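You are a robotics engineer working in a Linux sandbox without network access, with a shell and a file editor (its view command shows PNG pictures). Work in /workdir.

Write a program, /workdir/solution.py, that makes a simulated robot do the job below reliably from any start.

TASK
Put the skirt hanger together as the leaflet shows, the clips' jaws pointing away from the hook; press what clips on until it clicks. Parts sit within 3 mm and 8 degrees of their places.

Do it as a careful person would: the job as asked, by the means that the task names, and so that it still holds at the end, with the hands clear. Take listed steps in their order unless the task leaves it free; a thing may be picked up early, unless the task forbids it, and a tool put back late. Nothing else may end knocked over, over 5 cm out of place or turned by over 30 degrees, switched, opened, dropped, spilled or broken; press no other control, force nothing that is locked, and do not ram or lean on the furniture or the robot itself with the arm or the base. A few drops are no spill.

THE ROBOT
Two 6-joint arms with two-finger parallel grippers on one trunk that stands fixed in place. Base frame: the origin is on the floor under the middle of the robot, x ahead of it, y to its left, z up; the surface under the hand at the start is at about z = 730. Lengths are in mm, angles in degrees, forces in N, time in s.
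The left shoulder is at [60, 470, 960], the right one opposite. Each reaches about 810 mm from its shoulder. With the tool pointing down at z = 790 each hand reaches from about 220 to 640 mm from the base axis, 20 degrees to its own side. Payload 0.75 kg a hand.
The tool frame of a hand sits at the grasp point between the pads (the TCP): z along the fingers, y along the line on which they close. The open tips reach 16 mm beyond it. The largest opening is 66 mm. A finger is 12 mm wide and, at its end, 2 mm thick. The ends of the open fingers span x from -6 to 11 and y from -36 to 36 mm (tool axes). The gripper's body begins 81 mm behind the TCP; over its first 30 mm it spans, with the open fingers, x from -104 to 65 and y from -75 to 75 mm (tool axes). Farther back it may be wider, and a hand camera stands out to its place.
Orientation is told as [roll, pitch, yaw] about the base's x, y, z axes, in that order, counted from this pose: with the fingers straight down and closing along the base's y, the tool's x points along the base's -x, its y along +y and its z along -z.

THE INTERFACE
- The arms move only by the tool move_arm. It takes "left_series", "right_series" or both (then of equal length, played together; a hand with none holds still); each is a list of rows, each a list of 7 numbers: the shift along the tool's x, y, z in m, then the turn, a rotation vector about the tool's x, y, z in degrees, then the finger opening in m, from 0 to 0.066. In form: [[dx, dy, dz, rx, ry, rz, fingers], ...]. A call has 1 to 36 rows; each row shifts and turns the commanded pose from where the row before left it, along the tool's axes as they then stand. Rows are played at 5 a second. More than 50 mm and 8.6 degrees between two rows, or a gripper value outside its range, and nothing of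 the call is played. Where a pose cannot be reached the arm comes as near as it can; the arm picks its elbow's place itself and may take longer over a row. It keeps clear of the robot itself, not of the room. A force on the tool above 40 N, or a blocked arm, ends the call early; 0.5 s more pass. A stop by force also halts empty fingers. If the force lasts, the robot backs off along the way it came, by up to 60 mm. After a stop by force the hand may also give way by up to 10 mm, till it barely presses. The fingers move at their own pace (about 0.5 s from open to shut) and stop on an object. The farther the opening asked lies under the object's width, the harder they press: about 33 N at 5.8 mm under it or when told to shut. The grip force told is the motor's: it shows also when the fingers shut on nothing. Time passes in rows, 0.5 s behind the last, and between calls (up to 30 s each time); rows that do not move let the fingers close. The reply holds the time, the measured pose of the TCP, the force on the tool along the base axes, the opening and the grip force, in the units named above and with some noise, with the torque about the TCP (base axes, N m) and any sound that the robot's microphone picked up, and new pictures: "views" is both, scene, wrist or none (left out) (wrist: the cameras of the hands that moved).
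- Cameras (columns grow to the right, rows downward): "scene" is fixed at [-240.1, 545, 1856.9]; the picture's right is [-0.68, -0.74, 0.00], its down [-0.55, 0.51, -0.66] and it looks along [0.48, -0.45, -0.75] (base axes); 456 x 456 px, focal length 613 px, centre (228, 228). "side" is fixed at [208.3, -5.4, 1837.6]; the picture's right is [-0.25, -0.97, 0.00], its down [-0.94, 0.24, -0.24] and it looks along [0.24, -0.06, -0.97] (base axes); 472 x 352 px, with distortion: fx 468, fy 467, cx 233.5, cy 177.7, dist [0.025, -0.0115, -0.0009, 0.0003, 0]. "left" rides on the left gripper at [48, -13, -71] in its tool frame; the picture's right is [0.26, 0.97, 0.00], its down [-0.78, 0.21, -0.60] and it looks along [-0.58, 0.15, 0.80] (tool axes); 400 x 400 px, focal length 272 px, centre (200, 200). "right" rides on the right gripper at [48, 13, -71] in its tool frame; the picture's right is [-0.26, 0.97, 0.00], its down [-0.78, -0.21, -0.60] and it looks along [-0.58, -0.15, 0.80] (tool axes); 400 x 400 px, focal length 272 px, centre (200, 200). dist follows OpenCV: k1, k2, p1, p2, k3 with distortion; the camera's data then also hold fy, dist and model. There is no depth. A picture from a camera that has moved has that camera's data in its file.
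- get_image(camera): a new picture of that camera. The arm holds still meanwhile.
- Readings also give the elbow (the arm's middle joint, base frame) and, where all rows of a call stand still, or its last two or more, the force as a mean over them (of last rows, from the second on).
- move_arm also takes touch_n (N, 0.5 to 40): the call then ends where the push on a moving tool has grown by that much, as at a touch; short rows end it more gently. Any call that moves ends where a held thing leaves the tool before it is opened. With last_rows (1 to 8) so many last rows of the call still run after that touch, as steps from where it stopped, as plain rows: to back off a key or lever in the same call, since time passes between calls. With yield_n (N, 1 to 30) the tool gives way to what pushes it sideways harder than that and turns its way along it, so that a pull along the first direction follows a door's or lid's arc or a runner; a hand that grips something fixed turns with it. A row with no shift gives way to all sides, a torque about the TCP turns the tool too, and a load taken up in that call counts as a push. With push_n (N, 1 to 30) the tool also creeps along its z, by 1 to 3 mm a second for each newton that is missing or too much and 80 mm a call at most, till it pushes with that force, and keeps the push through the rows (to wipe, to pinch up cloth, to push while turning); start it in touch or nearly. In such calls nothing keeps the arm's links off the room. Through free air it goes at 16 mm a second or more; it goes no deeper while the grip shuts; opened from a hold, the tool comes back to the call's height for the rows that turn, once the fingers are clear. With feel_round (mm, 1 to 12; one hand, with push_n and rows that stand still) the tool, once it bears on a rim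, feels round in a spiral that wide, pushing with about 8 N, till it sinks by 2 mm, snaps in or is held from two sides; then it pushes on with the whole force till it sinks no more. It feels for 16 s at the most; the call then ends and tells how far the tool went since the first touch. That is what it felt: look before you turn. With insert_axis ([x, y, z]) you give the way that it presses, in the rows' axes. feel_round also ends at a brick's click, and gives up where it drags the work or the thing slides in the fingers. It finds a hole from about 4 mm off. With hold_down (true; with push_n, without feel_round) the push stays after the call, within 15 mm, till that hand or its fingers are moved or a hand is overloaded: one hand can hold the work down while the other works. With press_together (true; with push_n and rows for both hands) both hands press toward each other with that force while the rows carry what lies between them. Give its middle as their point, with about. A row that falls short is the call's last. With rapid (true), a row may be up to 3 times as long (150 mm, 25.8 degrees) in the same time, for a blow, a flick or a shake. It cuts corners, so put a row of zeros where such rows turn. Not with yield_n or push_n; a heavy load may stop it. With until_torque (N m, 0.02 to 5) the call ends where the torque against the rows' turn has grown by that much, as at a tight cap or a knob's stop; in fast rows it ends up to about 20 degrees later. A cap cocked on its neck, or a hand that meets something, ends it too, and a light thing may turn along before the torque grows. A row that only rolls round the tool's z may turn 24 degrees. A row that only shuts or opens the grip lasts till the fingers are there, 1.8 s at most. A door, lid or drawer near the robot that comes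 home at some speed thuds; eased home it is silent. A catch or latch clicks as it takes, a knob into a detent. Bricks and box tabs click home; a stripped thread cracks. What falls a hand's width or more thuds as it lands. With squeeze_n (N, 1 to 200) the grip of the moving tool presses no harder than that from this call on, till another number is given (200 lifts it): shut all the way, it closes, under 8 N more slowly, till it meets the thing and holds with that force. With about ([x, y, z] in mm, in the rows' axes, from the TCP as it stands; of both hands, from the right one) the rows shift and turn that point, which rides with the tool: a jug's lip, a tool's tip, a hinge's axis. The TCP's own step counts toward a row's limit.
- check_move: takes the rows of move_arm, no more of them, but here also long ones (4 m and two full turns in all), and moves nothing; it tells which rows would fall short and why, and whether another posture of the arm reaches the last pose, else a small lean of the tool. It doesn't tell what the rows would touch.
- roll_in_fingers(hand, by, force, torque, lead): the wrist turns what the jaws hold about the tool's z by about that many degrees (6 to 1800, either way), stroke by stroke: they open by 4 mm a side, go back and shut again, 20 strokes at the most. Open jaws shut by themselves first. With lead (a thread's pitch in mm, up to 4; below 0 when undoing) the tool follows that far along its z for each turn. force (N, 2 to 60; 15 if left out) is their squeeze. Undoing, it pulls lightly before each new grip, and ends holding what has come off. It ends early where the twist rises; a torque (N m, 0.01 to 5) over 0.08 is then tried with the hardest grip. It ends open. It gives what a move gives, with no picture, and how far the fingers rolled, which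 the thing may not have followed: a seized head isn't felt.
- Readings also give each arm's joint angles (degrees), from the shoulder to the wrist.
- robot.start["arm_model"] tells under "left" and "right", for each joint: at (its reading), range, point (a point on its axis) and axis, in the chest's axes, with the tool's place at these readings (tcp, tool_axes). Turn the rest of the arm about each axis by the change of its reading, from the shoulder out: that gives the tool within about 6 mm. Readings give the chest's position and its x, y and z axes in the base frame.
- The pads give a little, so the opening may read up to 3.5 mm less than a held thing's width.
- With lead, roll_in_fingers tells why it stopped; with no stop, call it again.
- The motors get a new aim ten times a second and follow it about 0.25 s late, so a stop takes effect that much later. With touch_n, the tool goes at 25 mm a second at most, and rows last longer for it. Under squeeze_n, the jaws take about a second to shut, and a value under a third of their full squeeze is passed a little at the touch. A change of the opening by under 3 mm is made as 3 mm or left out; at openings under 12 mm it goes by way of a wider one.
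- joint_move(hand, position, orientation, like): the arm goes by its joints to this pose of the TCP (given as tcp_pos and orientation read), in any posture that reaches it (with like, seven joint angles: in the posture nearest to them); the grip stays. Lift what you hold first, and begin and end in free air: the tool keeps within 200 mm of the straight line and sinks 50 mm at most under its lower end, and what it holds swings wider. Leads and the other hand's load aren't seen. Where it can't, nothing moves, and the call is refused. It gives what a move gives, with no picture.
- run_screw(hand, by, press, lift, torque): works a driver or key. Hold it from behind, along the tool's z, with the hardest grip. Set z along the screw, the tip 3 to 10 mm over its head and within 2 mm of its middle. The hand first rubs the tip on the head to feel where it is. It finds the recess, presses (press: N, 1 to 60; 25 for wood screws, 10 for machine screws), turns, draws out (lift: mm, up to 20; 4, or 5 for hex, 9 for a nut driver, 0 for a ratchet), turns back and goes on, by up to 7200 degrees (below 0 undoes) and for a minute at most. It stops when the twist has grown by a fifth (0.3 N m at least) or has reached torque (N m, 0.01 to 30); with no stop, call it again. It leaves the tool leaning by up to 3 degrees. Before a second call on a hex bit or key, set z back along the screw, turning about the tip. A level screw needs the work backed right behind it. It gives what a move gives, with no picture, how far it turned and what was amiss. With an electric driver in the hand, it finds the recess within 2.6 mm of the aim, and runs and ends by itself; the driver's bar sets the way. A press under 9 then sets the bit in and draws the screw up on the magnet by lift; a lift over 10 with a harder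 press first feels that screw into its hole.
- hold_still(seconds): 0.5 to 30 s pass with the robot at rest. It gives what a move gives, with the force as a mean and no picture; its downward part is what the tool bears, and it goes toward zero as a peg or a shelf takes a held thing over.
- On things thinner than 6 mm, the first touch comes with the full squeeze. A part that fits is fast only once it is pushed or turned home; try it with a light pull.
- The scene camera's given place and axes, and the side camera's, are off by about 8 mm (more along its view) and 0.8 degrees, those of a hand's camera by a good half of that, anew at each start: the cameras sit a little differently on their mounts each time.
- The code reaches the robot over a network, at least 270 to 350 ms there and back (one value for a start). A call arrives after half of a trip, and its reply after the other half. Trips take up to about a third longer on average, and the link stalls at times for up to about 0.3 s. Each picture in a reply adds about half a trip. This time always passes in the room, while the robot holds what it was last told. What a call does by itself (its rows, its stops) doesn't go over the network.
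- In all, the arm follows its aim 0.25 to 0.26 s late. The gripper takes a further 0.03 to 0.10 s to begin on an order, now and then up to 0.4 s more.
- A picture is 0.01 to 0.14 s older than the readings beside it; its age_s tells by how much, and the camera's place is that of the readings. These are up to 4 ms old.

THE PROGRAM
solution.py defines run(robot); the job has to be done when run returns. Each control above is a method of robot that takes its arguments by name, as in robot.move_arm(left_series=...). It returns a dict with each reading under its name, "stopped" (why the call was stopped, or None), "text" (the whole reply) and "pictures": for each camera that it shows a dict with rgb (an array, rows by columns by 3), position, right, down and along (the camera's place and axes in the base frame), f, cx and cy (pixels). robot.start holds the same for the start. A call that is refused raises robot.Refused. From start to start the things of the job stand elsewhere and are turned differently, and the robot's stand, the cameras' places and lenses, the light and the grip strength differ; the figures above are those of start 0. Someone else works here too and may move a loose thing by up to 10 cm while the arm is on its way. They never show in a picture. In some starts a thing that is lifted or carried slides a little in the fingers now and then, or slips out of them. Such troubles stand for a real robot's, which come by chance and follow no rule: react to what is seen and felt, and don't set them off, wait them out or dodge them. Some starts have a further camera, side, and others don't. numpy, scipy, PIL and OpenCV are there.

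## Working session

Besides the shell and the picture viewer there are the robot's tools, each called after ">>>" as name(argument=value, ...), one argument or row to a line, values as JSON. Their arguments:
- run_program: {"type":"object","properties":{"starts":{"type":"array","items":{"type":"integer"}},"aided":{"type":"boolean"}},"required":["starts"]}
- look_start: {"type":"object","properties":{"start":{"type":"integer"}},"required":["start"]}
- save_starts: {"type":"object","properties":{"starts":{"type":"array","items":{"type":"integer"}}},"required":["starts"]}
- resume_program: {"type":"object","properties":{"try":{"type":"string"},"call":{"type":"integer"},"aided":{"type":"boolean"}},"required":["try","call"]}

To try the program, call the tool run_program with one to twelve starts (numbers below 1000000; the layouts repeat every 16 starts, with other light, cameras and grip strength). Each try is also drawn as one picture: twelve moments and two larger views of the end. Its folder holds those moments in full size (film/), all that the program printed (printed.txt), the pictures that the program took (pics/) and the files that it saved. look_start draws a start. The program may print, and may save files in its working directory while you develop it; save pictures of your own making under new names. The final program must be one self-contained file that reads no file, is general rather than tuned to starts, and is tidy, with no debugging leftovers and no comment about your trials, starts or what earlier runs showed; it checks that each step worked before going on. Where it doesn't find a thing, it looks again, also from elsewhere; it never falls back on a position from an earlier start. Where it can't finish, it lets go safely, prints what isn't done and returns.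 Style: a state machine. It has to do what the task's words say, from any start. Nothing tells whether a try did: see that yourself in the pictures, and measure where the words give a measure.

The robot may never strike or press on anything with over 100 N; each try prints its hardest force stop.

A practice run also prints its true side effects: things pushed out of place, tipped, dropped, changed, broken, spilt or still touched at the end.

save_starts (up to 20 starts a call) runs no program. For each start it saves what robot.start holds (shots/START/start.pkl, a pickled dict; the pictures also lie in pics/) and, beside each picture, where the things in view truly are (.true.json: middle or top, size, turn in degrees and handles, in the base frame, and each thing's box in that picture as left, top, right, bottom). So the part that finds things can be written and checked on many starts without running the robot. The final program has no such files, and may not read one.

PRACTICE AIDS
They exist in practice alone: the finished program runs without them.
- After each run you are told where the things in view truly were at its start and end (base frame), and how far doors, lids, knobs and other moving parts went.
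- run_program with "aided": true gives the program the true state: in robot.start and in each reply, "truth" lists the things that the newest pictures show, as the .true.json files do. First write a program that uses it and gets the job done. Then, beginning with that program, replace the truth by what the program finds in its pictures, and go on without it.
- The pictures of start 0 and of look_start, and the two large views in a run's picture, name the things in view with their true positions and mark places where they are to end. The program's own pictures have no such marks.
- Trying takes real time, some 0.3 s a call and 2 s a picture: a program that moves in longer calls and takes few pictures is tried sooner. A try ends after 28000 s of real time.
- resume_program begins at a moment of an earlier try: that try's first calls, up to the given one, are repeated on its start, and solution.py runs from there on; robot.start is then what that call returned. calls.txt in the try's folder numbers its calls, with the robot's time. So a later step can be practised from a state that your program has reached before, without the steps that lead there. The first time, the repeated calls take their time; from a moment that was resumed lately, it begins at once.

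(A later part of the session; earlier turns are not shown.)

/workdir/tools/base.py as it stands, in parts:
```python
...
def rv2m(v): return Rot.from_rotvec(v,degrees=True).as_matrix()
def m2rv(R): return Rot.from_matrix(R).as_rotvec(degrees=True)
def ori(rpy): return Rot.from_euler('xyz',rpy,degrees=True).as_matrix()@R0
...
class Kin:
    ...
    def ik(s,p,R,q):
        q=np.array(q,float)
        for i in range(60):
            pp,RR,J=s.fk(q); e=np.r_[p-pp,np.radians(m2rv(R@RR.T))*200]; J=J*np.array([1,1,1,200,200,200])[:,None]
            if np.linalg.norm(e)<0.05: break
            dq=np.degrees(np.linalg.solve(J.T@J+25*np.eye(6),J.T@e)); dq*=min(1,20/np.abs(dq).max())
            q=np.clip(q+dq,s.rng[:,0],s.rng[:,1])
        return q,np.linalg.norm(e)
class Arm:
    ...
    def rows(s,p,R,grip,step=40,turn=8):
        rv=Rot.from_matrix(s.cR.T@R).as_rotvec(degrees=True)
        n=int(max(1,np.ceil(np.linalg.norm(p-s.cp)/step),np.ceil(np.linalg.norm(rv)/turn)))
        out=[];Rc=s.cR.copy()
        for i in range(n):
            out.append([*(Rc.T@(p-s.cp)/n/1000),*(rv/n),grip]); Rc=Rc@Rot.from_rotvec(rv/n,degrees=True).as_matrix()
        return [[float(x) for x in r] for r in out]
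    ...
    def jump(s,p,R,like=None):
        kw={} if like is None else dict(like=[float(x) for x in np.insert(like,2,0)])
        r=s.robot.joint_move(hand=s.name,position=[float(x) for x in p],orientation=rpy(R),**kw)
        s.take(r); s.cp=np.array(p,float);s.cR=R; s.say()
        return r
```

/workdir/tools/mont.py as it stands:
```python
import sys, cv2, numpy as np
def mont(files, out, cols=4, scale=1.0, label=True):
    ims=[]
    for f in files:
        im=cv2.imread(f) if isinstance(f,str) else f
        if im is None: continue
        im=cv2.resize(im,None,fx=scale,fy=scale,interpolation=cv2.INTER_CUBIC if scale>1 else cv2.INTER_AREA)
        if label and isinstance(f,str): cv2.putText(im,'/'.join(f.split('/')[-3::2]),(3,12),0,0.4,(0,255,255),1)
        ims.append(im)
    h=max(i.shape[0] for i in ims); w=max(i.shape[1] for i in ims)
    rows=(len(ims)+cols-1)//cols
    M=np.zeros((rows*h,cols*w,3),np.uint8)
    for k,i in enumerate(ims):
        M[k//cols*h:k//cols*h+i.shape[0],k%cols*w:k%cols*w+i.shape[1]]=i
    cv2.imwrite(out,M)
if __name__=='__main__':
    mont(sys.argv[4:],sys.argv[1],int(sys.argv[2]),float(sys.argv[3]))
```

```bash
cd /workdir; df -h . | tail -1; python3 - <<'E'
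import sys; sys.path.insert(0,'/workdir/tools')
from base import *
np.set_printoptions(suppress=True,linewidth=200)
for s in (0,16):
  log=pickle.load(open(f'runs/006_start{s}/log.pkl','rb'))
  for n in('right','left'):
    K=Kin(log[0]['r'],n)
    if s==0 and n=='right':
      for e in log[1:]:
        if e['arm']!=n or e['tag'] not in('step0','step2','hold'): continue
        r=e['r'];q=np.array(r[n+'_joint angles'])[[0,1,3,4,5,6]]
        qm,_=K.ik(np.array(r[n+'_tcp_pos']),ori(r[n+'_orientation']),q)
        qc,_=K.ik(e['cp'],e['cR'],q)
        print(e['tag'],e['cp'],(r[n+'_tcp_pos']-e['cp']).round(1),(qm-qc).round(2),r[n+'_ft_force'])
    D=[];prev=None
    for e in log[1:]:
        if e['arm']!=n or e['tag']!='view': continue
        r=e['r'];q=np.array(r[n+'_joint angles'])[[0,1,3,4,5,6]]
        qm,_=K.ik(np.array(r[n+'_tcp_pos']),ori(r[n+'_orientation']),q)
        qc,_=K.ik(e['cp'],e['cR'],q)
        if prev is not None:
            D.append(np.r_[qm-qc,np.sign(qc-prev),qc])
        prev=qc
    D=np.array(D)
    print(s,n,'pos dir',[np.median(D[D[:,6+j]>0,j]).round(2) for j in range(6)],'neg',[np.median(D[D[:,6+j]<0,j]).round(2) for j in range(6)])
E
```

```text
/dev/vda        252G  1.5G   80G   2% /
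step0 [ 401.5 -180.   800. ] [-1.4 -2.1 -0.2] [ 0.07 -0.2   0.42 -0.45  0.04  0.15] [-5.6, -4.8, 1.5]
step0 [ 403. -180.  800.] [-1.4 -0.9 -0.3] [ 0.19 -0.07  0.21 -0.45  0.13  0.26] [-4.6, -4.4, 1.2]
step0 [ 404.5 -180.   800. ] [-2.  -0.1  0.5] [ 0.28 -0.22  0.29 -0.35  0.08  0.29] [-5.5, -4.4, 1.1]
step0 [ 406. -180.  800.] [-2.6  0.5  0.5] [ 0.39 -0.23  0.31 -0.34  0.07  0.39] [-5.6, -3.9, 1.7]
step0 [ 407.5 -180.   800. ] [-2.2  0.4  0.2] [ 0.34 -0.16  0.25 -0.34  0.06  0.45] [-5.7, -3.4, 1.5]
step0 [ 409. -180.  800.] [-2.9  0.9 -0.1] [ 0.45 -0.15  0.32 -0.34 -0.01  0.55] [-5.3, -4.2, 1.1]
step0 [ 410.5 -180.   800. ] [-2.2  0.8 -0.3] [ 0.37 -0.01  0.1  -0.32  0.17  0.46] [-6.3, -4.1, 1.7]
step0 [ 412. -180.  800.] [-2.6  0.6  0. ] [ 0.38 -0.11  0.21 -0.32  0.15  0.47] [-4.5, -4.2, 1.7]
step0 [ 410.5 -180.   800. ] [-0.7  0.8  0. ] [ 0.26  0.08 -0.14 -0.34  0.22  0.36] [-2.6, -0.9, 1.2]
step0 [ 409. -180.  800.] [ 1.1  0.9 -0.1] [ 0.13  0.25 -0.46 -0.37  0.25  0.24] [-0.4, -0.2, 1.3]
step0 [ 407.5 -180.   800. ] [ 2.5  0.6 -1. ] [-0.01  0.44 -0.59 -0.39  0.1   0.12] [2.4, 2.4, 0.0]
step0 [ 406. -180.  800.] [ 3.3  0.1 -1.6] [-0.13  0.65 -0.85 -0.35  0.35 -0.03] [3.3, 2.5, 0.1]
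step0 [ 404.5 -180.   800. ] [ 3.3 -0.8 -3. ] [-0.24  0.83 -0.85 -0.31  0.37 -0.15] [4.4, 2.1, -0.5]
step0 [ 403. -180.  800.] [ 3.  -0.6 -4. ] [-0.16  0.99 -0.91 -0.41  0.38 -0.01] [5.5, 3.5, -2.1]
step0 [ 401.5 -180.   800. ] [ 2.1 -1.2 -5.4] [-0.17  1.14 -0.86 -0.34  0.47 -0.07] [5.4, 4.0, -2.3]
step0 [ 400. -180.  800.] [ 2.5 -2.  -6.5] [-0.28  1.24 -0.77 -0.34  0.29 -0.17] [5.1, 4.1, -3.0]
step0 [ 398.5 -180.   800. ] [ 2.  -2.  -7.1] [-0.21  1.31 -0.76 -0.44  0.32 -0.04] [5.7, 3.4, -2.6]
step0 [ 397. -180.  800.] [ 1.7 -2.2 -7. ] [-0.2   1.25 -0.66 -0.44  0.29 -0.03] [5.8, 4.7, -2.6]
step2 [ 397.  -183.   801.5] [-0.8  1.  -7.4] [ 0.28  1.31 -0.67 -0.31  0.22  0.46] [5.2, 5.5, -2.7]
step2 [ 397. -183.  803.] [-1.1  0.4 -8.2] [ 0.23  1.36 -0.57 -0.29  0.16  0.41] [4.5, 4.1, -3.5]
step2 [ 397.  -183.   804.5] [-1.3  0.6 -7.6] [ 0.28  1.24 -0.47 -0.31  0.1   0.47] [5.0, 4.9, -3.5]
step2 [ 397. -183.  806.] [-1.4  0.1 -8. ] [ 0.24  1.22 -0.35 -0.31 -0.01  0.42] [4.6, 4.3, -3.5]
step2 [ 397.  -183.   807.5] [-2.  -0.4 -8.6] [ 0.27  1.28 -0.31 -0.38  0.11  0.5 ] [3.3, 2.6, -4.1]
step2 [ 397. -183.  809.] [-2.  -0.5 -9.1] [ 0.25  1.38 -0.37 -0.36  0.16  0.46] [2.3, 3.0, -4.3]
step2 [ 397.  -183.   810.5] [-2.2 -0.5 -9.3] [ 0.27  1.38 -0.31 -0.36  0.11  0.48] [2.4, 2.5, -3.1]
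step2 [ 397. -183.  812.] [-2.4 -1.  -9. ] [ 0.23  1.32 -0.28 -0.33  0.23  0.42] [1.9, 1.6, -3.7]
step2 [ 397.  -183.   810.5] [-2.1 -0.8 -7.3] [ 0.24  1.08 -0.24 -0.38  0.24  0.46] [3.1, 2.9, -2.3]
step2 [ 397. -183.  809.] [-1.4  0.  -5.8] [ 0.23  0.96 -0.38 -0.3   0.28  0.41] [1.7, 1.3, -2.0]
step2 [ 397.  -183.   807.5] [-0.7  0.3 -4.2] [ 0.22  0.73 -0.34 -0.37  0.18  0.45] [1.8, 1.8, -0.7]
step2 [ 397. -183.  806.] [-0.3  0.6 -2.7] [ 0.23  0.58 -0.42 -0.4   0.31  0.46] [1.3, 1.4, -0.2]
step2 [ 397.  -183.   804.5] [ 0.8  1.2 -1.3] [ 0.17  0.44 -0.5  -0.35  0.22  0.38] [1.3, 2.0, 0.2]
step2 [ 397. -183.  803.] [0.9 1.2 0.1] [ 0.17  0.29 -0.56 -0.34  0.43  0.37] [-0.3, 0.2, 0.1]
step2 [ 397.  -183.   801.5] [1.2 1.4 1.5] [ 0.17  0.13 -0.6  -0.37  0.53  0.39] [-1.6, -0.5, 1.2]
step2 [ 397. -183.  800.] [1.7 2.  3. ] [ 0.17 -0.14 -0.45 -0.34  0.24  0.38] [-0.2, -0.2, 1.2]
step2 [ 397.  -183.   798.5] [2.  2.3 3.4] [ 0.18 -0.13 -0.58 -0.34  0.35  0.39] [-0.2, -1.2, 2.4]
step2 [ 397. -183.  797.] [2.  2.1 3.1] [ 0.16 -0.11 -0.53 -0.34  0.29  0.37] [-1.0, -0.6, 2.8]
hold [ 397. -183.  797.] [1.8 1.8 2.6] [ 0.14 -0.06 -0.52 -0.32  0.32  0.33] [-0.4, -0.1, 1.1]
hold [ 397. -183.  797.] [1.9 1.8 1.9] [ 0.12  0.08 -0.62 -0.3   0.37  0.3 ] [-0.7, -0.2, 1.8]
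hold [ 397. -183.  797.] [1.8 1.6 1.5] [ 0.11  0.1  -0.55 -0.3   0.29  0.29] [-1.4, 0.3, 1.3]
0 right pos dir [np.float64(-0.14), np.float64(-0.16), np.float64(-0.47), np.float64(-0.48), np.float64(0.06), np.float64(-0.04)] neg [np.float64(0.22), np.float64(0.86), np.float64(0.52), np.float64(-0.72), np.float64(0.29), np.float64(0.69)]
0 left pos dir [np.float64(-0.31), np.float64(-0.64), np.float64(0.02), np.float64(0.24), np.float64(-0.35), np.float64(-0.6)] neg [np.float64(0.2), np.float64(0.74), np.float64(0.72), np.float64(0.44), np.float64(-0.13), np.float64(0.07)]
16 right pos dir [np.float64(-0.1), np.float64(-0.16), np.float64(-0.38), np.float64(-0.35), np.float64(0.13), np.float64(-0.05)] neg [np.float64(0.16), np.float64(0.94), np.float64(0.57), np.float64(-0.58), np.float64(0.23), np.float64(0.41)]
16 left pos dir [np.float64(-0.28), np.float64(-0.26), np.float64(-0.17), np.float64(0.3), np.float64(-0.24), np.float64(-0.44)] neg [np.float64(0.28), np.float64(0.93), np.float64(0.33), np.float64(0.34), np.float64(0.02), np.float64(0.07)]
```

```bash
cd /workdir
cat > /tmp/t.py <<'E'
import sys; sys.path.insert(0,'/workdir/tools')
from base import *
from mont import mont
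log=pickle.load(open('/workdir/runs/006_start0/log.pkl','rb'))
ims=[]
for e in log[1:]:
    if e['tag']=='finger' and e['arm']=='left':
        p=e['r']['pictures']['left']; im=(255*(p['rgb'][:,:,::-1]/255.)**0.6).astype(np.uint8).copy()
        cv2.putText(im,str(e['r']['left_grip_width']),(5,20),0,0.6,(0,0,255),2); ims.append(im)
mont(ims,'/workdir/v/a.png',3,1.3)
E
python3 /tmp/t.py
```

```text
(no output)
```

View /workdir/v/a.png

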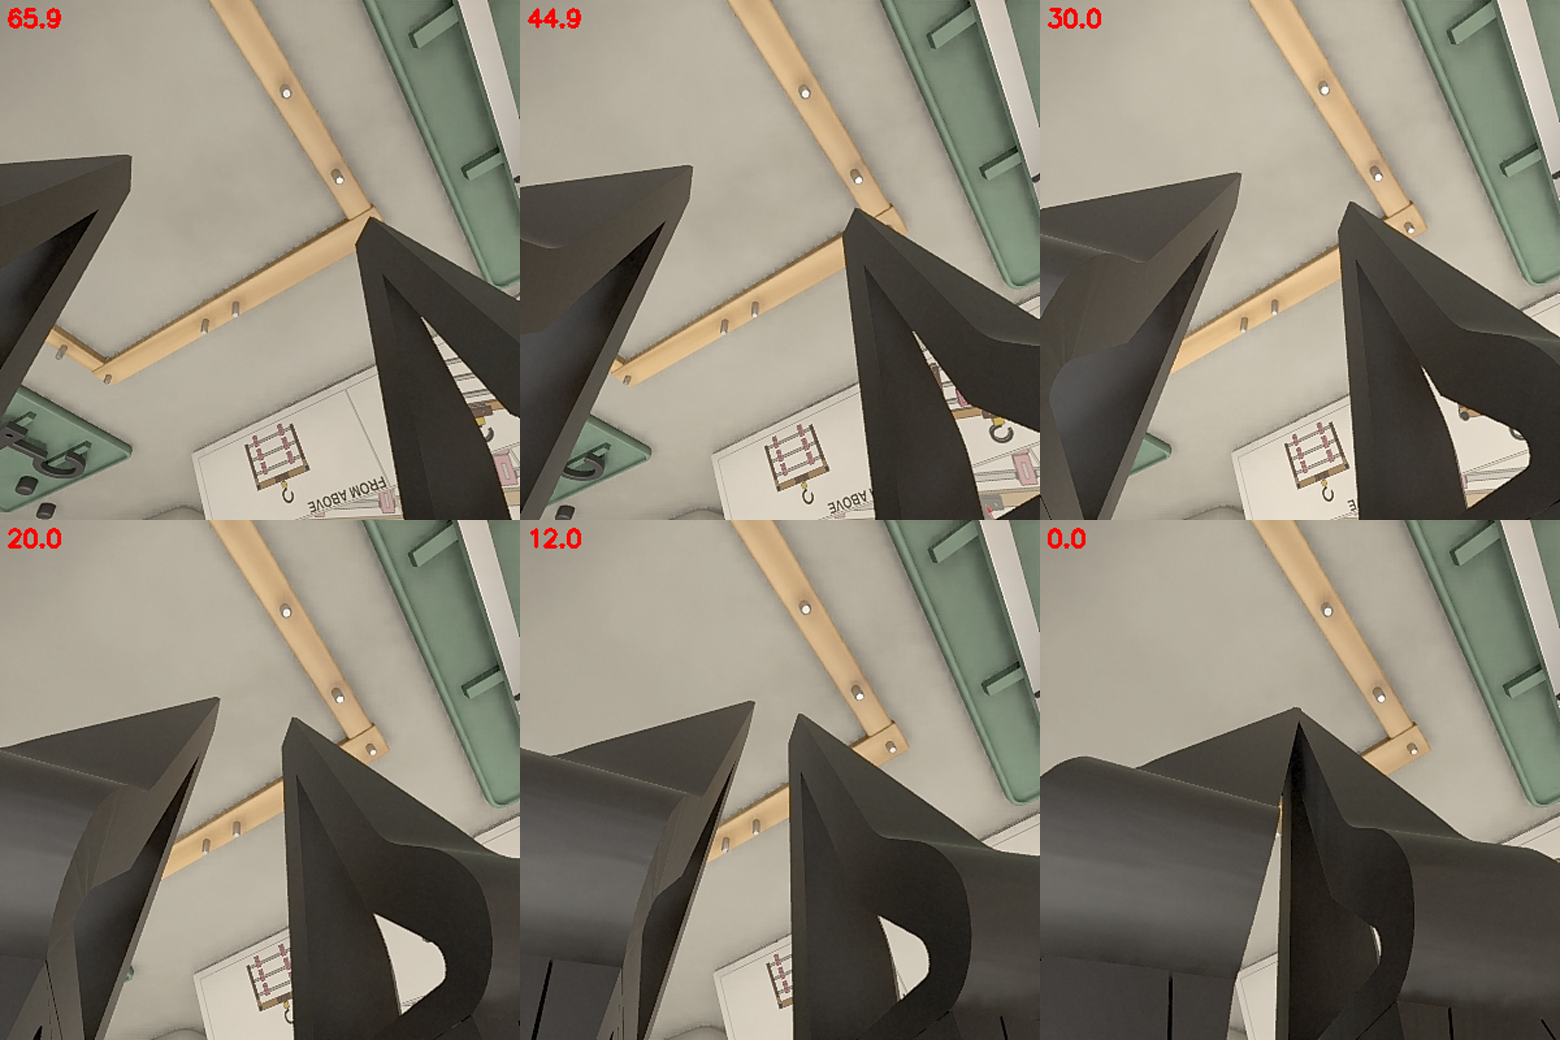

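```bash
cd /workdir; cat > tools/vis0.py <<'E'
import numpy as np, cv2
from base import *
def unit(v): return v/np.linalg.norm(v,axis=-1,keepdims=True)
def pose(R=None,t=(0,0,0)):
    T=np.eye(4); T[:3,3]=t
    if R is not None: T[:3,:3]=R
    return T
def flat(x,y,z,yaw): return pose(rv2m([0,0,yaw]),(x,y,z))
def inv(T): return pose(T[:3,:3].T,-T[:3,:3].T@T[:3,3])
def act(T,P): return np.asarray(P)@T[:3,:3].T+T[:3,3]
def twist(x): return pose(Rot.from_rotvec(x[3:]).as_matrix(),x[:3])
class Shape:
    def __init__(s): s.rows=[]; s.solids=[]
    def prism(s,poly,z0,z1,mat,r=0,n=None,top=False,solid=True,hole=False,sides=True,nz=3):
        poly=np.array(poly,float); nx=np.roll(poly,-1,0); T=unit(nx-poly); N=np.c_[T[:,1],-T[:,0],0*T[:,0]]
        if hole: N=-N
        Np=np.roll(N,1,0); inner=np.c_[poly,0*poly[:,0]]-r*(N+Np)/(1+(N*Np).sum(1))[:,None]; up=np.array([0,0,1.])
        for i in range(len(poly)):
            a,b=inner[i],inner[(i+1)%len(poly)]; k=n[i%len(n)]
            for f in (np.arange(k)+.5)/k:
                p=a+(b-a)*f
                s.rows.append([*(p+up*(z1-r)),*T[i],0,*up,*N[i],r,top or hole,mat])
                if sides and not hole: s.rows.append([*(p+up*(z0+r)),*T[i],0,*-up,*N[i],r,0,mat])
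            if sides and not hole:
                for f in (np.arange(nz)+.5)/nz: s.rows.append([*(a+up*(z0+r+(z1-z0-2*r)*f)),*up,*Np[i],*N[i],r,0,mat])
        if solid and not hole:
            s.solids.append((np.vstack([N,up,-up]),np.r_[(N[:,:2]*poly).sum(1),z1,-z0],mat))
        return s
    def box(s,x0,x1,y0,y1,z0,z1,mat,n,**kw): return s.prism([(x0,y0),(x1,y0),(x1,y1),(x0,y1)],z0,z1,mat,n=n,**kw)
    def cyl(s,x,y,rad,z0,z1,mat,k=16,**kw):
        a=np.arange(k)*2*np.pi/k; rad=rad*2/(1+np.cos(np.pi/k))
        return s.prism(np.c_[x+rad*np.cos(a),y+rad*np.sin(a)],z0,z1,mat,n=[1],**kw)
    def done(s):
        a=np.array(s.rows,float); s.P,s.T,s.n1,s.n2,s.r,s.top,s.mat=a[:,:3],a[:,3:6],a[:,6:9],a[:,9:12],a[:,12],a[:,13]>0,a[:,14].astype(int); return s
    def contour(s,eye):
        v=unit(eye-s.P); f1=(s.n1*v).sum(1)>0; f2=(s.n2*v).sum(1)>0; sil=f1!=f2; crease=f1&f2&s.top
        o=unit(np.cross(s.T,v)); o*=np.sign((o*np.where(sil[:,None],s.n1+s.n2,s.n2-s.n1)).sum(1)+1e-9)[:,None]
        return s.P+s.r[:,None]*np.where(sil[:,None],o,(s.n1+s.n2)*.707),o,sil,crease
    def hits(s,eye,P,through=None):
        out=np.zeros(len(P),bool); d=P-eye
        for N,c,mat in s.solids:
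            den=d@N.T; t=(c-N@eye)/np.where(np.abs(den)<1e-9,1e-9,den)
            t0=np.where(den<0,t,-1e9).max(1); t1=np.where(den>=0,t,1e9).min(1)
            lim=1-1.0/np.linalg.norm(d,axis=1)
            if through is not None: lim=np.where(through==mat,9,lim)
            out|=(t0<t1)&(t1>0)&(t0<lim)
        return out
WOOD,STEEL,PIN,BROWN,PINK,DARK,YELLOW,LABEL=range(8)
class View:
    def __init__(s,p):
        s.rgb=p['rgb']; s.f=p['f']; s.c=np.array([p['cx'],p['cy']])-.5
        s.read=pose(Rot.from_matrix(np.c_[p['right'],p['down'],p['along']]).as_matrix(),p['position']); s.T=s.read.copy()
        s.im=cv2.GaussianBlur(s.rgb.astype(np.float32),(0,0),.6)
    def proj(s,P,T=None):
        q=act(inv(s.T) if T is None else T,P); return q[...,:2]/np.maximum(q[...,2:],1)*s.f+s.c
    def rect(s,x0,x1,y0,y1,z,res=4,T=np.eye(4)):
        X,Y=np.meshgrid(np.arange(x0,x1,1/res),np.arange(y1,y0,-1/res)); uv=s.proj(act(T,np.stack([X,Y,0*X+z],-1))).astype(np.float32)
        return cv2.remap(s.rgb[:,:,::-1].copy(),uv[...,0],uv[...,1],cv2.INTER_CUBIC)
def feat(c,mat):
    R,G,B=c[...,0],c[...,1],c[...,2]; S=R+G+B+30
    if mat==WOOD: return np.clip(((R-B)/S-.08)/.08,0,1)
    if mat==PIN: return 1-np.clip(((R-B)/S-.1)/.08,0,1)
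    if mat==STEEL: return np.log(S)/1.0
    if mat==BROWN: return np.clip(((R-G)/S+.01)/.07,0,1)
    if mat in(PINK,): return np.clip(((R-G)/S+.0)/.1,0,1)
    if mat==LABEL: return 1-np.clip(((R-G)/S+.0)/.1,0,1)
    if mat==YELLOW: return np.clip(((R-B)/S-.05)/.15,0,1)
    if mat==DARK: return np.clip((.05-(2*G-R-B)/S)/.05,0,1)
def measure(v,shape,T,span,others=()):
    M=inv(v.T)@T; eye=inv(M)[:3,3]; P,o,sil,cr=shape.contour(eye)
    q=act(M,P); uv=v.proj(P,M); px=q[:,2:]/v.f
    ok=(sil|cr)&(q[:,2]>20)&(uv>3).all(1)&(uv<396).all(1)
    ok&=np.linalg.norm(np.cross(shape.T,unit(eye-P)),axis=1)>.3
    i=np.nonzero(ok)[0]
    if not len(i): return i,np.zeros((0,2)),np.zeros((0,2))
    ok=~shape.hits(eye,P[i]+o[i]*px[i]*2.5,np.where(sil[i]&~shape.top[i],shape.mat[i],-1))|cr[i]
    ok&=~shape.hits(eye,P[i]+unit(eye-P[i])*(1+shape.r[i,None]))
    for sh,To in others:
        A=inv(To)@T
        for m in(-2.5,2.5): ok&=~sh.hits(act(A,eye),act(A,P[i]+o[i]*px[i]*m))
    i=i[ok]
    if not len(i): return i,np.zeros((0,2)),np.zeros((0,2))
    uv=uv[i]; t=unit(v.proj(P[i]+shape.T[i]*.1,M)-uv); n=np.c_[t[:,1],-t[:,0]]; n*=np.sign((n*(v.proj(P[i]+o[i]*.1,M)-uv)).sum(1))[:,None]
    s=np.arange(-span-3,span+3.01,.5)
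    g=(uv[:,None]+n[:,None]*s[None,:,None]).astype(np.float32); t=t.astype(np.float32)
    c=sum(cv2.remap(v.im,g[...,0]+k*t[:,:1],g[...,1]+k*t[:,1:],cv2.INTER_LINEAR,borderMode=cv2.BORDER_REPLICATE) for k in(-1,0,1))/3
    F=np.zeros(c.shape[:2])
    for m in set(shape.mat[i]): k=shape.mat[i]==m; F[k]=feat(c[k],m)
    lum=np.log(c.sum(-1)+30); F[cr[i]]=lum[cr[i]]
    G=np.linalg.norm(c[:,2:]-c[:,:-2],axis=-1); G=np.pad(G,((0,0),(1,1)))
    gate=np.roll(F,4,1)-np.roll(F,-4,1)
    fing=cv2.remap(v.finger,g[...,0],g[...,1],cv2.INTER_NEAREST,borderValue=1)>0
    sc=np.clip(gate,0,1)*np.sqrt(G)*((G>=np.roll(G,1,1))&(G>np.roll(G,-1,1)))*(np.abs(s)<=span)*~fing*np.exp(-.5*(s/span)**2)
    j=sc.argmax(1); a=np.arange(len(i)); j=np.clip(j,1,len(s)-2)
    d=s[j]+.25*(G[a,j-1]-G[a,j+1])/np.minimum(G[a,j-1]-2*G[a,j]+G[a,j+1],-1e-6)
    ok=(sc[a,j]>.6)&(gate[a,j]>.25)
    return i[ok],(uv+n*d[:,None])[ok],n[ok]
def resid(v,shape,T,m,Tc=None):
    i,uv,n=m; M=inv(v.T if Tc is None else Tc)@T; P=shape.contour(inv(M)[:3,3])[0][i]
    return ((v.proj(P,M)-uv)*n).sum(1),act(M,P)
def fitcam(v,objs,spans=(30,30,16,8,4,2.5,2.5),sig=(10,.06),centre=(0,0,86)):
    C=pose(None,centre); T0=v.T.copy()
    for span in spans:
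        ms=[measure(v,sh,T,span,[o for o in objs if o[0] is not sh or o[1] is not T]) for sh,T in objs]
        for it in range(4):
            r=[];J=[]
            for (sh,T),m in zip(objs,ms):
                e,q=resid(v,sh,T,m); n=m[2]
                g=np.c_[n,-(n*q[:,:2]).sum(1)/q[:,2]]*v.f/q[:,2:]
                r.append(e); J.append(-np.c_[g,np.cross(q-centre,g)])
            r=np.concatenate(r);J=np.vstack(J); sc=max(.4,span/2/(it+1)/2); w=1/(1+(r/sc)**2)/sc**2/4
            D=inv(T0@C)@v.T@C; x=np.r_[D[:3,3],Rot.from_matrix(D[:3,:3]).as_rotvec()]; W=np.diag(1/np.repeat(sig,3)**2)
            H=J.T@(J*w[:,None])+W
            v.T=v.T@C@twist(-np.linalg.solve(H,J.T@(w*r)+W@x))@inv(C)
    v.ms=ms; v.H=H
    return len(r),np.median(np.abs(r)) if len(r) else 9
def draw(v,objs,k=2):
    im=cv2.resize((255*(v.rgb[:,:,::-1]/255.)**.8).astype(np.uint8),None,fx=k,fy=k,interpolation=cv2.INTER_CUBIC)
    for sh,T in objs:
        M=inv(v.T)@T; P,o,sil,cr=sh.contour(inv(M)[:3,3])
        for u in v.proj(P[(sil|cr)&(act(M,P)[:,2]>10)],M): cv2.circle(im,tuple(int(x) for x in ((u+.5)*k-.5)*16),12,(255,0,0),-1,cv2.LINE_AA,4)
    return im
def fingermask(vs):
    m=np.median([v.rgb.max(2) for v in vs],0)<62
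    m[:100]=0
    return cv2.dilate(cv2.morphologyEx(m.astype(np.uint8),cv2.MORPH_OPEN,np.ones((3,3))),np.ones((9,9)))
E
cat > /tmp/t.py <<'E'
import sys; sys.path.insert(0,'/workdir/tools')
from vis0 import *
from mont import mont
np.set_printoptions(suppress=True,linewidth=200,precision=2)
log=pickle.load(open('/workdir/runs/006_start0/log.pkl','rb'))
fr=Shape().box(-146,146,74.5,98.5,0,8,WOOD,(60,4),r=1.5).box(-144,-126,-98.5,74.5,0,8,WOOD,(4,36),r=1.5).box(126,144,-98.5,74.5,0,8,WOOD,(4,36),r=1.5).done()
Tf=flat(410,-50,730,-90)
ims=[];acc=[]
for arm in('right','left'):
    es=[e for e in log[1:] if e['tag']=='view' and e['arm']==arm]
    vs=[View(e['r']['pictures'][arm]) for e in es]; fm=fingermask(vs)
    for v in vs[:16]:
        v.finger=fm; n,med=fitcam(v,[(fr,Tf)])
        D=v.T@inv(v.read); print(arm,n,round(med,2),act(v.T,[0,0,86])-act(v.read,[0,0,86]),m2rv(D[:3,:3]))
        ims.append(draw(v,[(fr,Tf)],1))
mont(ims[:4]+ims[16:20],'/workdir/v/a.png',4)
E
python3 /tmp/t.py
```

```text
right 167 0.23 [ 9.81 -3.19  8.01] [-0.72  7.42 -1.12]
right 70 0.05 [10.65 -2.09 -6.88] [ 0.39  2.81 -1.57]
right 154 0.34 [-0.15 -5.68  3.25] [ 0.91  3.79 -1.65]
right 189 0.31 [  4.1  -11.88  -0.8 ] [ 0.48  2.67 -2.16]
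right 161 0.21 [ 8.42 -9.4   4.03] [1.45 6.13 0.62]
right 233 0.26 [ 4.41 -9.62 -0.02] [ 1.2   2.25 -1.96]
right 132 0.17 [ 11.48 -12.    -4.62] [3.35 4.76 0.91]
right 201 0.21 [ 3.73 -5.9   1.98] [ 2.03  3.32 -0.79]
right 148 0.13 [  8.78 -12.54  -6.01] [ 4.49  3.47 -0.33]
right 190 0.14 [ 7.24 -6.38  2.8 ] [ 2.28  3.26 -0.8 ]
right 242 0.26 [ 3.69 -7.9   1.41] [ 1.65  2.76 -1.49]
right 171 0.15 [ 6.81 -7.33 -6.52] [ 3.62  3.12 -0.76]
right 238 0.2 [ 4.23 -7.98  1.63] [ 1.17  2.92 -1.52]
right 91 0.17 [ 8.8  -9.86 -1.41] [2.2  5.4  1.01]
right 125 0.11 [ 4.68 -0.9   6.8 ] [-0.38  5.06 -2.7 ]
right 131 0.15 [13.52 -7.31 -6.79] [ 1.92  3.28 -0.59]
left 225 0.3 [ 5.53 10.91 -1.83] [ 3.21  1.08 -1.  ]
left 222 0.23 [ 6.11  9.2  -2.8 ] [ 3.44  0.91 -1.02]
left 53 0.08 [ 6.8   7.79 -1.35] [ 3.34  1.2  -0.88]
left 103 0.09 [  8.2    8.12 -10.49] [ 0.97  1.89 -1.6 ]
left 237 0.31 [8.39 7.09 4.18] [ 3.57  2.11 -0.97]
left 119 0.14 [16.74 16.95 -1.1 ] [ 2.38  1.74 -2.25]
left 138 0.17 [7.55 6.22 8.41] [3.77 2.11 0.34]
left 153 0.31 [ 6.9   7.82 -1.44] [ 3.58  1.03 -0.92]
left 117 0.31 [ 7.58  2.12 -0.96] [ 3.28  3.31 -1.81]
left 172 0.15 [  1.73   5.75 -10.88] [1.26 1.55 0.14]
left 91 0.15 [12.83 14.01 -1.89] [ 2.88  1.47 -1.62]
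left 165 0.2 [  7.8    9.12 -10.06] [ 1.02  1.79 -1.6 ]
left 243 0.4 [6.5  8.29 1.48] [ 3.81  1.19 -0.65]
left 35 0.13 [4.74 3.29 1.85] [ 4.13  0.15 -0.51]
left 195 0.23 [ 6.53 10.03  1.01] [ 3.62  0.95 -0.82]
left 177 0.33 [7.99 5.81 0.41] [ 3.83  1.76 -1.02]
```

View /workdir/v/a.png

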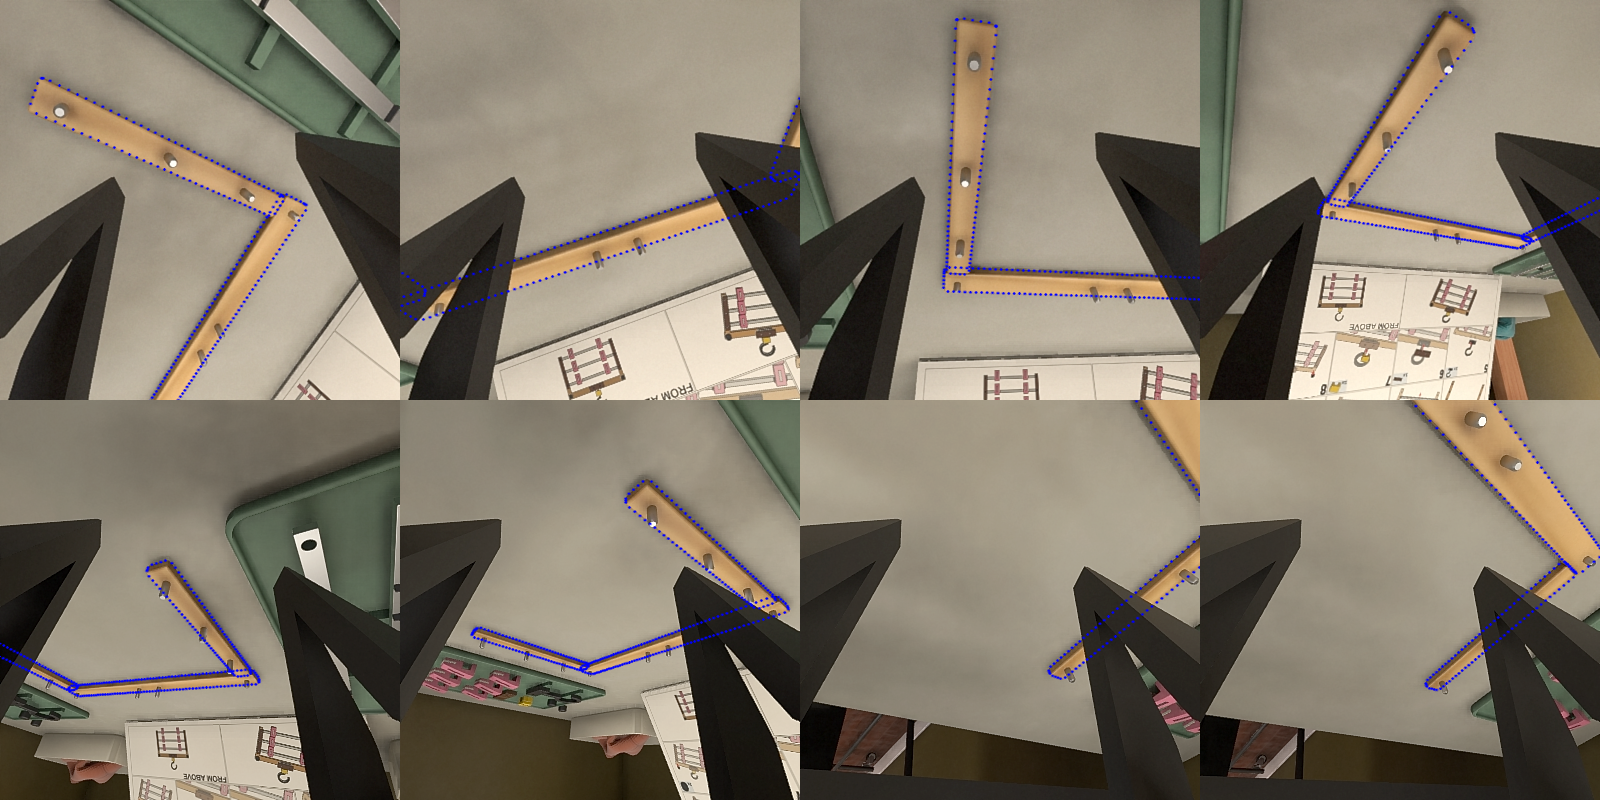

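```bash
cd /workdir; cat > /tmp/t.py <<'E'
import sys; sys.path.insert(0,'/workdir/tools')
from vis0 import *
from mont import mont
np.set_printoptions(suppress=True,linewidth=200,precision=2)
log=pickle.load(open('/workdir/runs/006_start0/log.pkl','rb'))
fr=Shape().box(-146,146,74.5,98.5,0,8,WOOD,(60,4),r=1.5).box(-144,-126,-98.5,74.5,0,8,WOOD,(4,36),r=1.5).box(126,144,-98.5,74.5,0,8,WOOD,(4,36),r=1.5).done()
Tf=flat(410,-50,730,-90)
def grid(im,x0,x1,y0,y1,res,st=10):
    im=im.copy()
    for x in range(int(np.ceil(x0/st))*st,int(x1),st):
        u=int((x-x0)*res); o=im.copy(); cv2.line(o,(u,0),(u,999),(255,255,0),1); im=cv2.addWeighted(im,.75,o,.25,0)
        if x%(2*st)==0: cv2.putText(im,str(x),(u-8,10),0,.35,(0,0,255),1)
    for y in range(int(np.ceil(y0/st))*st,int(y1),st):
        u=int((y1-y)*res); o=im.copy(); cv2.line(o,(0,u),(1999,u),(255,255,0),1); im=cv2.addWeighted(im,.75,o,.25,0)
        if y%(2*st)==0: cv2.putText(im,str(y),(0,u+4),0,.35,(0,0,255),1)
    return im
arm='right'
es=[e for e in log[1:] if e['tag']=='view' and e['arm']==arm]
vs=[View(e['r']['pictures'][arm]) for e in es]; fm=fingermask(vs)
ims=[]
for k in(2,3):
    v=vs[k]; v.finger=fm; fitcam(v,[(fr,Tf)])
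    ims.append(grid(v.rect(-30,160,-105,105,8,3.5,Tf),-30,160,-105,105,3.5))
mont(ims,'/workdir/v/a.png',2)
E
python3 /tmp/t.py
```

```text
(no output)
```

View /workdir/v/a.png

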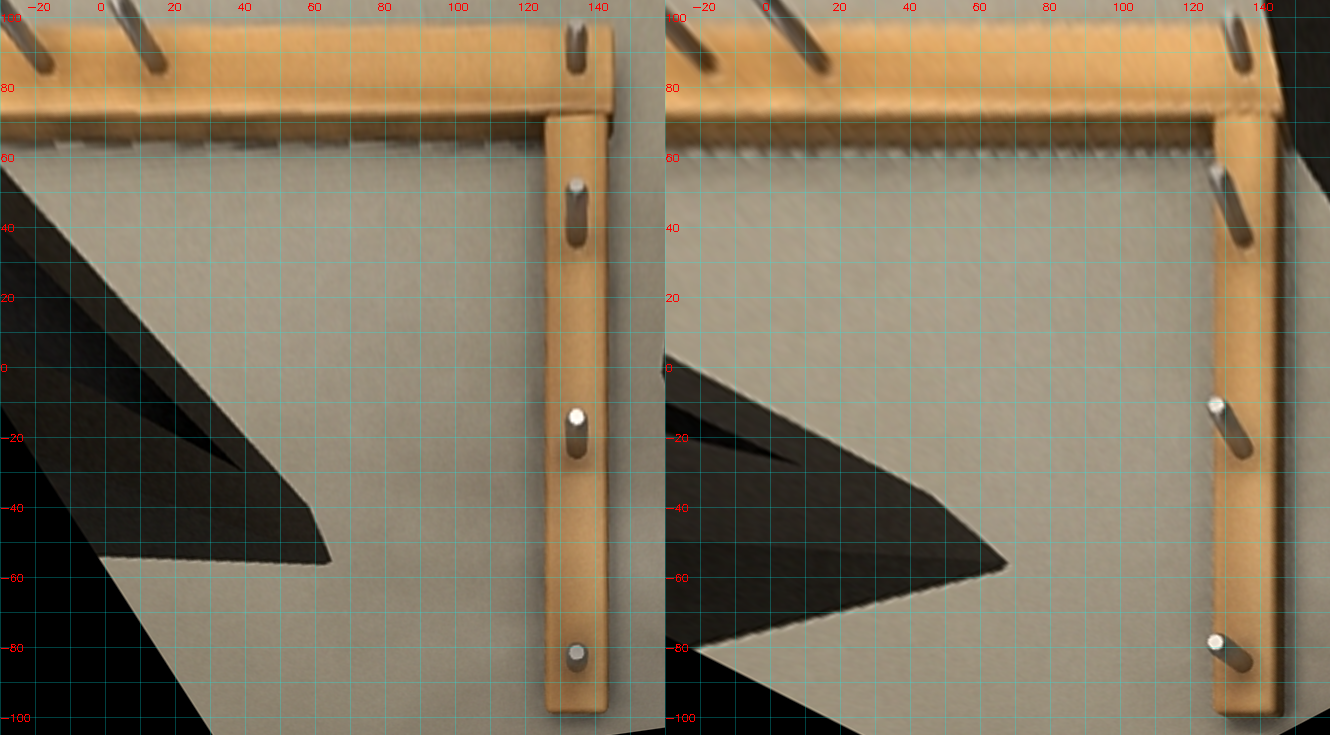

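```bash
cd /workdir; cat > tools/geo.py <<'E'
import sys; sys.path.insert(0,'/workdir/tools')
from vis0 import *
from mont import mont
import json,os
np.set_printoptions(suppress=True,linewidth=200,precision=2)
G=dict(
frame=dict(W=146,y1=98.5,rw=25,h=8,r=1.5,lx=134.5,lw=9,y0=-98.5,lh=8,px=134,py=-23.5,pp=60,pr=3,ph=20,ch=15,mh=20,cy=86.5,mx=15,tr=2,tc=2),
bar=dict(L=144,w=6,h=7,hx=134,hr=4,a=66,b=96,rw=1.5,rh=10),
strip=dict(w=9,L=74,h=9,hp=60,hr=3.5),
clip=dict(w=12,y0=-24,y1=24,h=20,r=1.5,s0=4,s1=18,sd=10,lw=3.5,l0=-14,l1=14),
hook=dict(w=28,y0=-55.5,y1=-31.5,h=8,hx=15,hy=-43.5,hr=4,nw=4,cy=30,ro=25.5,ri=17,a1=200),
plate=dict(w=36,L=12,h=9,hx=15,hr=3.5),
marker=dict(w=11,L=11,h=17,t=12,lw=13,sw=5,r=.8),
cap=dict(R=9,h=14,r=2))
def make(n,g):
    g=type('g',(),g); s=Shape()
    if n=='frame':
        s.box(-g.W,g.W,g.y1-g.rw,g.y1,0,g.h,WOOD,(60,4),r=g.r)
        for k in(-1,1):
            s.box(k*g.lx-g.lw,k*g.lx+g.lw,g.y0,g.y1-g.rw+1,0,g.lh,WOOD,(4,36),r=g.r)
            for x,y,h in[(g.px,g.py+j*g.pp,g.ph) for j in(-1,0,1)]+[(g.px,g.cy,g.ch),(g.mx,g.cy,g.mh)]:
                s.cyl(k*x,y,g.pr,g.h,h-g.tc,PIN,k=12); s.cyl(k*x,y,g.tr,h-.1,h,STEEL,k=8,top=True,sides=False,solid=False)
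    if n=='bar':
        s.box(-g.L,g.L,-g.w,g.w,0,g.h,STEEL,(60,4),top=True,sides=False)
        for k in(-1,1):
            s.cyl(k*g.hx,0,g.hr,0,g.h,STEEL,hole=True)
            for x in(g.a,g.b): s.box(k*x-g.rw,k*x+g.rw,-g.w,g.w,g.h,g.rh,LABEL+1,(1,3),nz=1)
    if n=='strip':
        s.box(-g.w,g.w,-g.L,g.L,0,g.h,BROWN,(5,30),top=True)
        for k in(-1,0,1): s.cyl(0,k*g.hp,g.hr,0,g.h,STEEL,hole=True)
    if n=='plate':
        s.box(-g.w,g.w,-g.L,g.L,0,g.h,BROWN,(20,8),top=True)
        for k in(-1,1): s.cyl(k*g.hx,0,g.hr,0,g.h,STEEL,hole=True)
    if n=='clip':
        s.box(-g.w,g.w,g.y0,g.y1,g.sd,g.h,PINK,(8,16),r=g.r)
        s.box(-g.w,g.w,g.y0,g.s0,0,g.sd+3,PINK,(8,8),r=g.r); s.box(-g.w,g.w,g.s1,g.y1,0,g.sd+3,PINK,(8,2),r=g.r)
        s.box(-g.lw,g.lw,g.l0,g.l1,g.h-1,g.h,LABEL,(3,10),top=True,sides=False,solid=False)
    if n=='hook':
        s.box(-g.w,g.w,g.y0,g.y1,0,g.h,DARK,(16,8),top=True)
        for k in(-1,1): s.cyl(k*g.hx,g.hy,g.hr,0,g.h,STEEL,hole=True)
        s.box(-g.nw,g.nw,g.y1,g.cy-g.ri-2,0,g.h,DARK,(1,12))
        s.cyl(0,g.cy,g.ro,0,g.h,DARK,k=32,solid=False,nz=1); s.cyl(0,g.cy,g.ri,0,g.h,DARK,k=24,hole=True)
    if n=='marker':
        s.box(-g.w,g.w,-g.L,g.L,g.t,g.h,YELLOW,(8,8),r=g.r,top=True)
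        s.box(-g.lw,-g.sw,-g.L,g.L,0,g.t,YELLOW,(3,8),r=g.r); s.box(g.sw,g.lw,-g.L,g.L,0,g.t,YELLOW,(3,8),r=g.r)
    if n=='cap': s.cyl(0,0,g.R,0,g.h,DARK,k=32,r=g.r)
    return s.done()
import vis0
_f=vis0.feat
vis0.feat=lambda c,m: -np.log(c.sum(-1)+30) if m==LABEL+1 else _f(c,m)
OBJ=[['frame',[410,-50,730,-90]]]+[['bar',[450,y,743,0]] for y in(180,223,266)]+[['strip',[450,y,743,-90]] for y in(310,356)]+[['clip',[x,y,735,a]] for x in(335,413) for y,a in((-321,-86),(-394,-95),(-470,-88))]+[['hook',[534,-340,742,-90]],['plate',[472,-455,735,-90]],['marker',[523,-455,735,-90]],['cap',[575,-425,735,0]]]
def load():
    V=[]
    for f,tag in(('006_start0',0),('006_start16',1),('005_start0',0)):
        log=pickle.load(open(f'/workdir/runs/{f}/log.pkl','rb'))
        for arm in('right','left'):
            rs=[e['r'] for e in log[1:] if e['tag']=='view'] if f[:3]=='006' else log[1:]
            rs=[r for r in rs if arm in r['pictures']]
            vs=[View(r['pictures'][arm]) for r in rs]
            fm=fingermask(vs) if f[:3]=='006' else [v.finger for v in V if v.arm==arm][0]
            for v,r in zip(vs,rs): v.finger=fm; v.arm=arm; v.tag=tag; v.r=r; v.start=log[0]['r'] if f[:3]=='006' else log[0]
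            V+=vs
    return V
E
cat > /tmp/t.py <<'E'
import sys; sys.path.insert(0,'/workdir/tools')
from geo import *
V=load(); S={n:make(n,g) for n,g in G.items()}
objs=[(S[n],flat(*p)) for n,p in OBJ]
for v in V:
    d,rv={('right',0):([5,-7,1],[1.5,3,-1.2]),('left',0):([7,8,0],[3.5,1.2,-.9])}.get((v.arm,v.tag),([0,0,0],[0,0,0]))
    c=act(v.read,[0,0,86]); v.T=pose(None,c+d)@pose(rv2m(rv))@pose(None,-c)@v.read
    use=[o for o,(n,p) in zip(objs,OBJ) if n in('frame','clip','strip','marker','plate')]
    fitcam(v,use,spans=(30,30,16,8))
    n,med=fitcam(v,objs,spans=(6,4,3)); v.n=n;v.med=med
    D=v.T@inv(v.read); print(v.arm,v.tag,n,round(med,2),act(v.T,[0,0,86])-act(v.read,[0,0,86]),m2rv(D[:3,:3]),end=' | ' if V.index(v)%2==0 else '\n') if V.index(v)%6<2 else 0
pickle.dump([(v.T,v.n,v.med) for v in V],open('/tmp/cams.pkl','wb'))
mont([draw(V[i],objs,2)[:560] for i in(-20,-18,-16,-12,-10,-4)],'/workdir/v/a.png',2,.9)
E
time python3 /tmp/t.py
```

```text
right 0 294 0.32 [ 2.85 -5.89  3.  ] [ 0.2   4.19 -0.37] | right 0 83 0.08 [  3.94 -10.44   0.36] [ 0.55  3.99 -1.34]
right 0 615 0.5 [ -1.32 -10.4    5.4 ] [ 1.01  3.12 -0.76] | right 0 739 0.49 [ 4.84 -5.65  0.57] [ 2.36  3.65 -0.55]
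right 0 846 0.84 [ 4.59 -7.39 -0.62] [ 1.59  2.9  -1.46] | right 0 115 0.16 [  2.51 -10.69   1.75] [1.46 4.51 0.08]
right 0 872 0.48 [ 2.92 -5.92 -2.54] [ 2.38  1.41 -1.92] | right 0 662 0.59 [-2.46 -1.36  0.17] [ 2.02  2.11 -1.96]
left 0 84 0.17 [ 6.72  9.72 -4.98] [ 2.05  1.2  -0.9 ] | left 0 173 0.38 [ 5.4   5.39 -3.1 ] [ 3.37  1.5  -0.94]
left 0 204 0.3 [ 4.53  1.34 -1.19] [ 3.37  2.53 -1.37] | left 0 384 0.3 [ 4.19  3.63 -3.52] [ 3.01  2.03 -0.52]
left 0 597 0.27 [ 7.47  9.87 -0.92] [ 3.3   0.92 -1.03] | left 0 500 0.42 [ 7.31  5.82 -1.87] [ 3.33  1.35 -0.99]
left 0 609 0.33 [ 2.51 10.18  3.11] [ 2.25  1.74 -0.93] | left 0 497 0.26 [ 2.64 10.2  -1.06] [ 2.41  1.49 -0.91]
right 1 206 0.18 [ 5.88 -6.63 -0.6 ] [ 0.69  4.6  -0.09] | right 1 732 0.62 [ 6.71 -2.14 -3.51] [ 0.86  2.53 -1.83]
right 1 812 0.84 [ 3.08 -1.13 -1.67] [ 1.14  2.66 -1.48] | right 1 425 0.46 [ 4.16 -1.94 -4.48] [ 1.98  3.43 -0.63]
right 1 935 0.61 [ 3.34  2.23 -1.31] [ 2.2   2.41 -1.54] | right 1 563 0.46 [ 1.6   1.25 -2.09] [ 2.48  1.31 -1.36]
left 1 282 0.27 [ 2.1   3.43 -1.48] [ 3.49  0.96 -1.18] | left 1 579 0.33 [ 0.26  3.99 -3.47] [ 3.47  0.5  -1.16]
left 1 323 0.28 [8.59 0.29 2.57] [ 4.25  1.07 -0.2 ] | left 1 243 1.2 [ 11.65   7.66 -13.44] [-0.77  2.43 -3.04]
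left 1 433 0.89 [ 6.   13.47  9.05] [ 0.83  4.54 -2.27] | left 1 53 0.27 [ 2.62 10.52  0.42] [ 3.52  1.08 -0.71]
left 1 914 0.48 [-6.   -0.18  0.15] [ 1.27  2.73 -1.49] | left 1 621 0.74 [-1.47  5.19 -1.83] [-0.28  3.63 -1.78]
right 0 227 0.68 [ 3.88 -3.18  2.03] [ 2.37  1.64 -1.81] | right 0 503 0.4 [ 7.7  -2.68  2.08] [ 3.27  0.22 -1.96]
right 0 71 0.27 [-2.58 -1.01 -2.59] [ 0.92  2.6  -1.57] | right 0 112 0.18 [-4.95 -2.25  3.84] [3.94 1.23 0.28]
left 0 286 0.28 [5.65 5.9  1.66] [ 2.79  2.53 -0.95] | left 0 306 0.31 [5.96 6.81 1.4 ] [ 2.89  2.26 -1.09]
real	0m29.209s
user	0m29.082s
sys	0m0.332s
```

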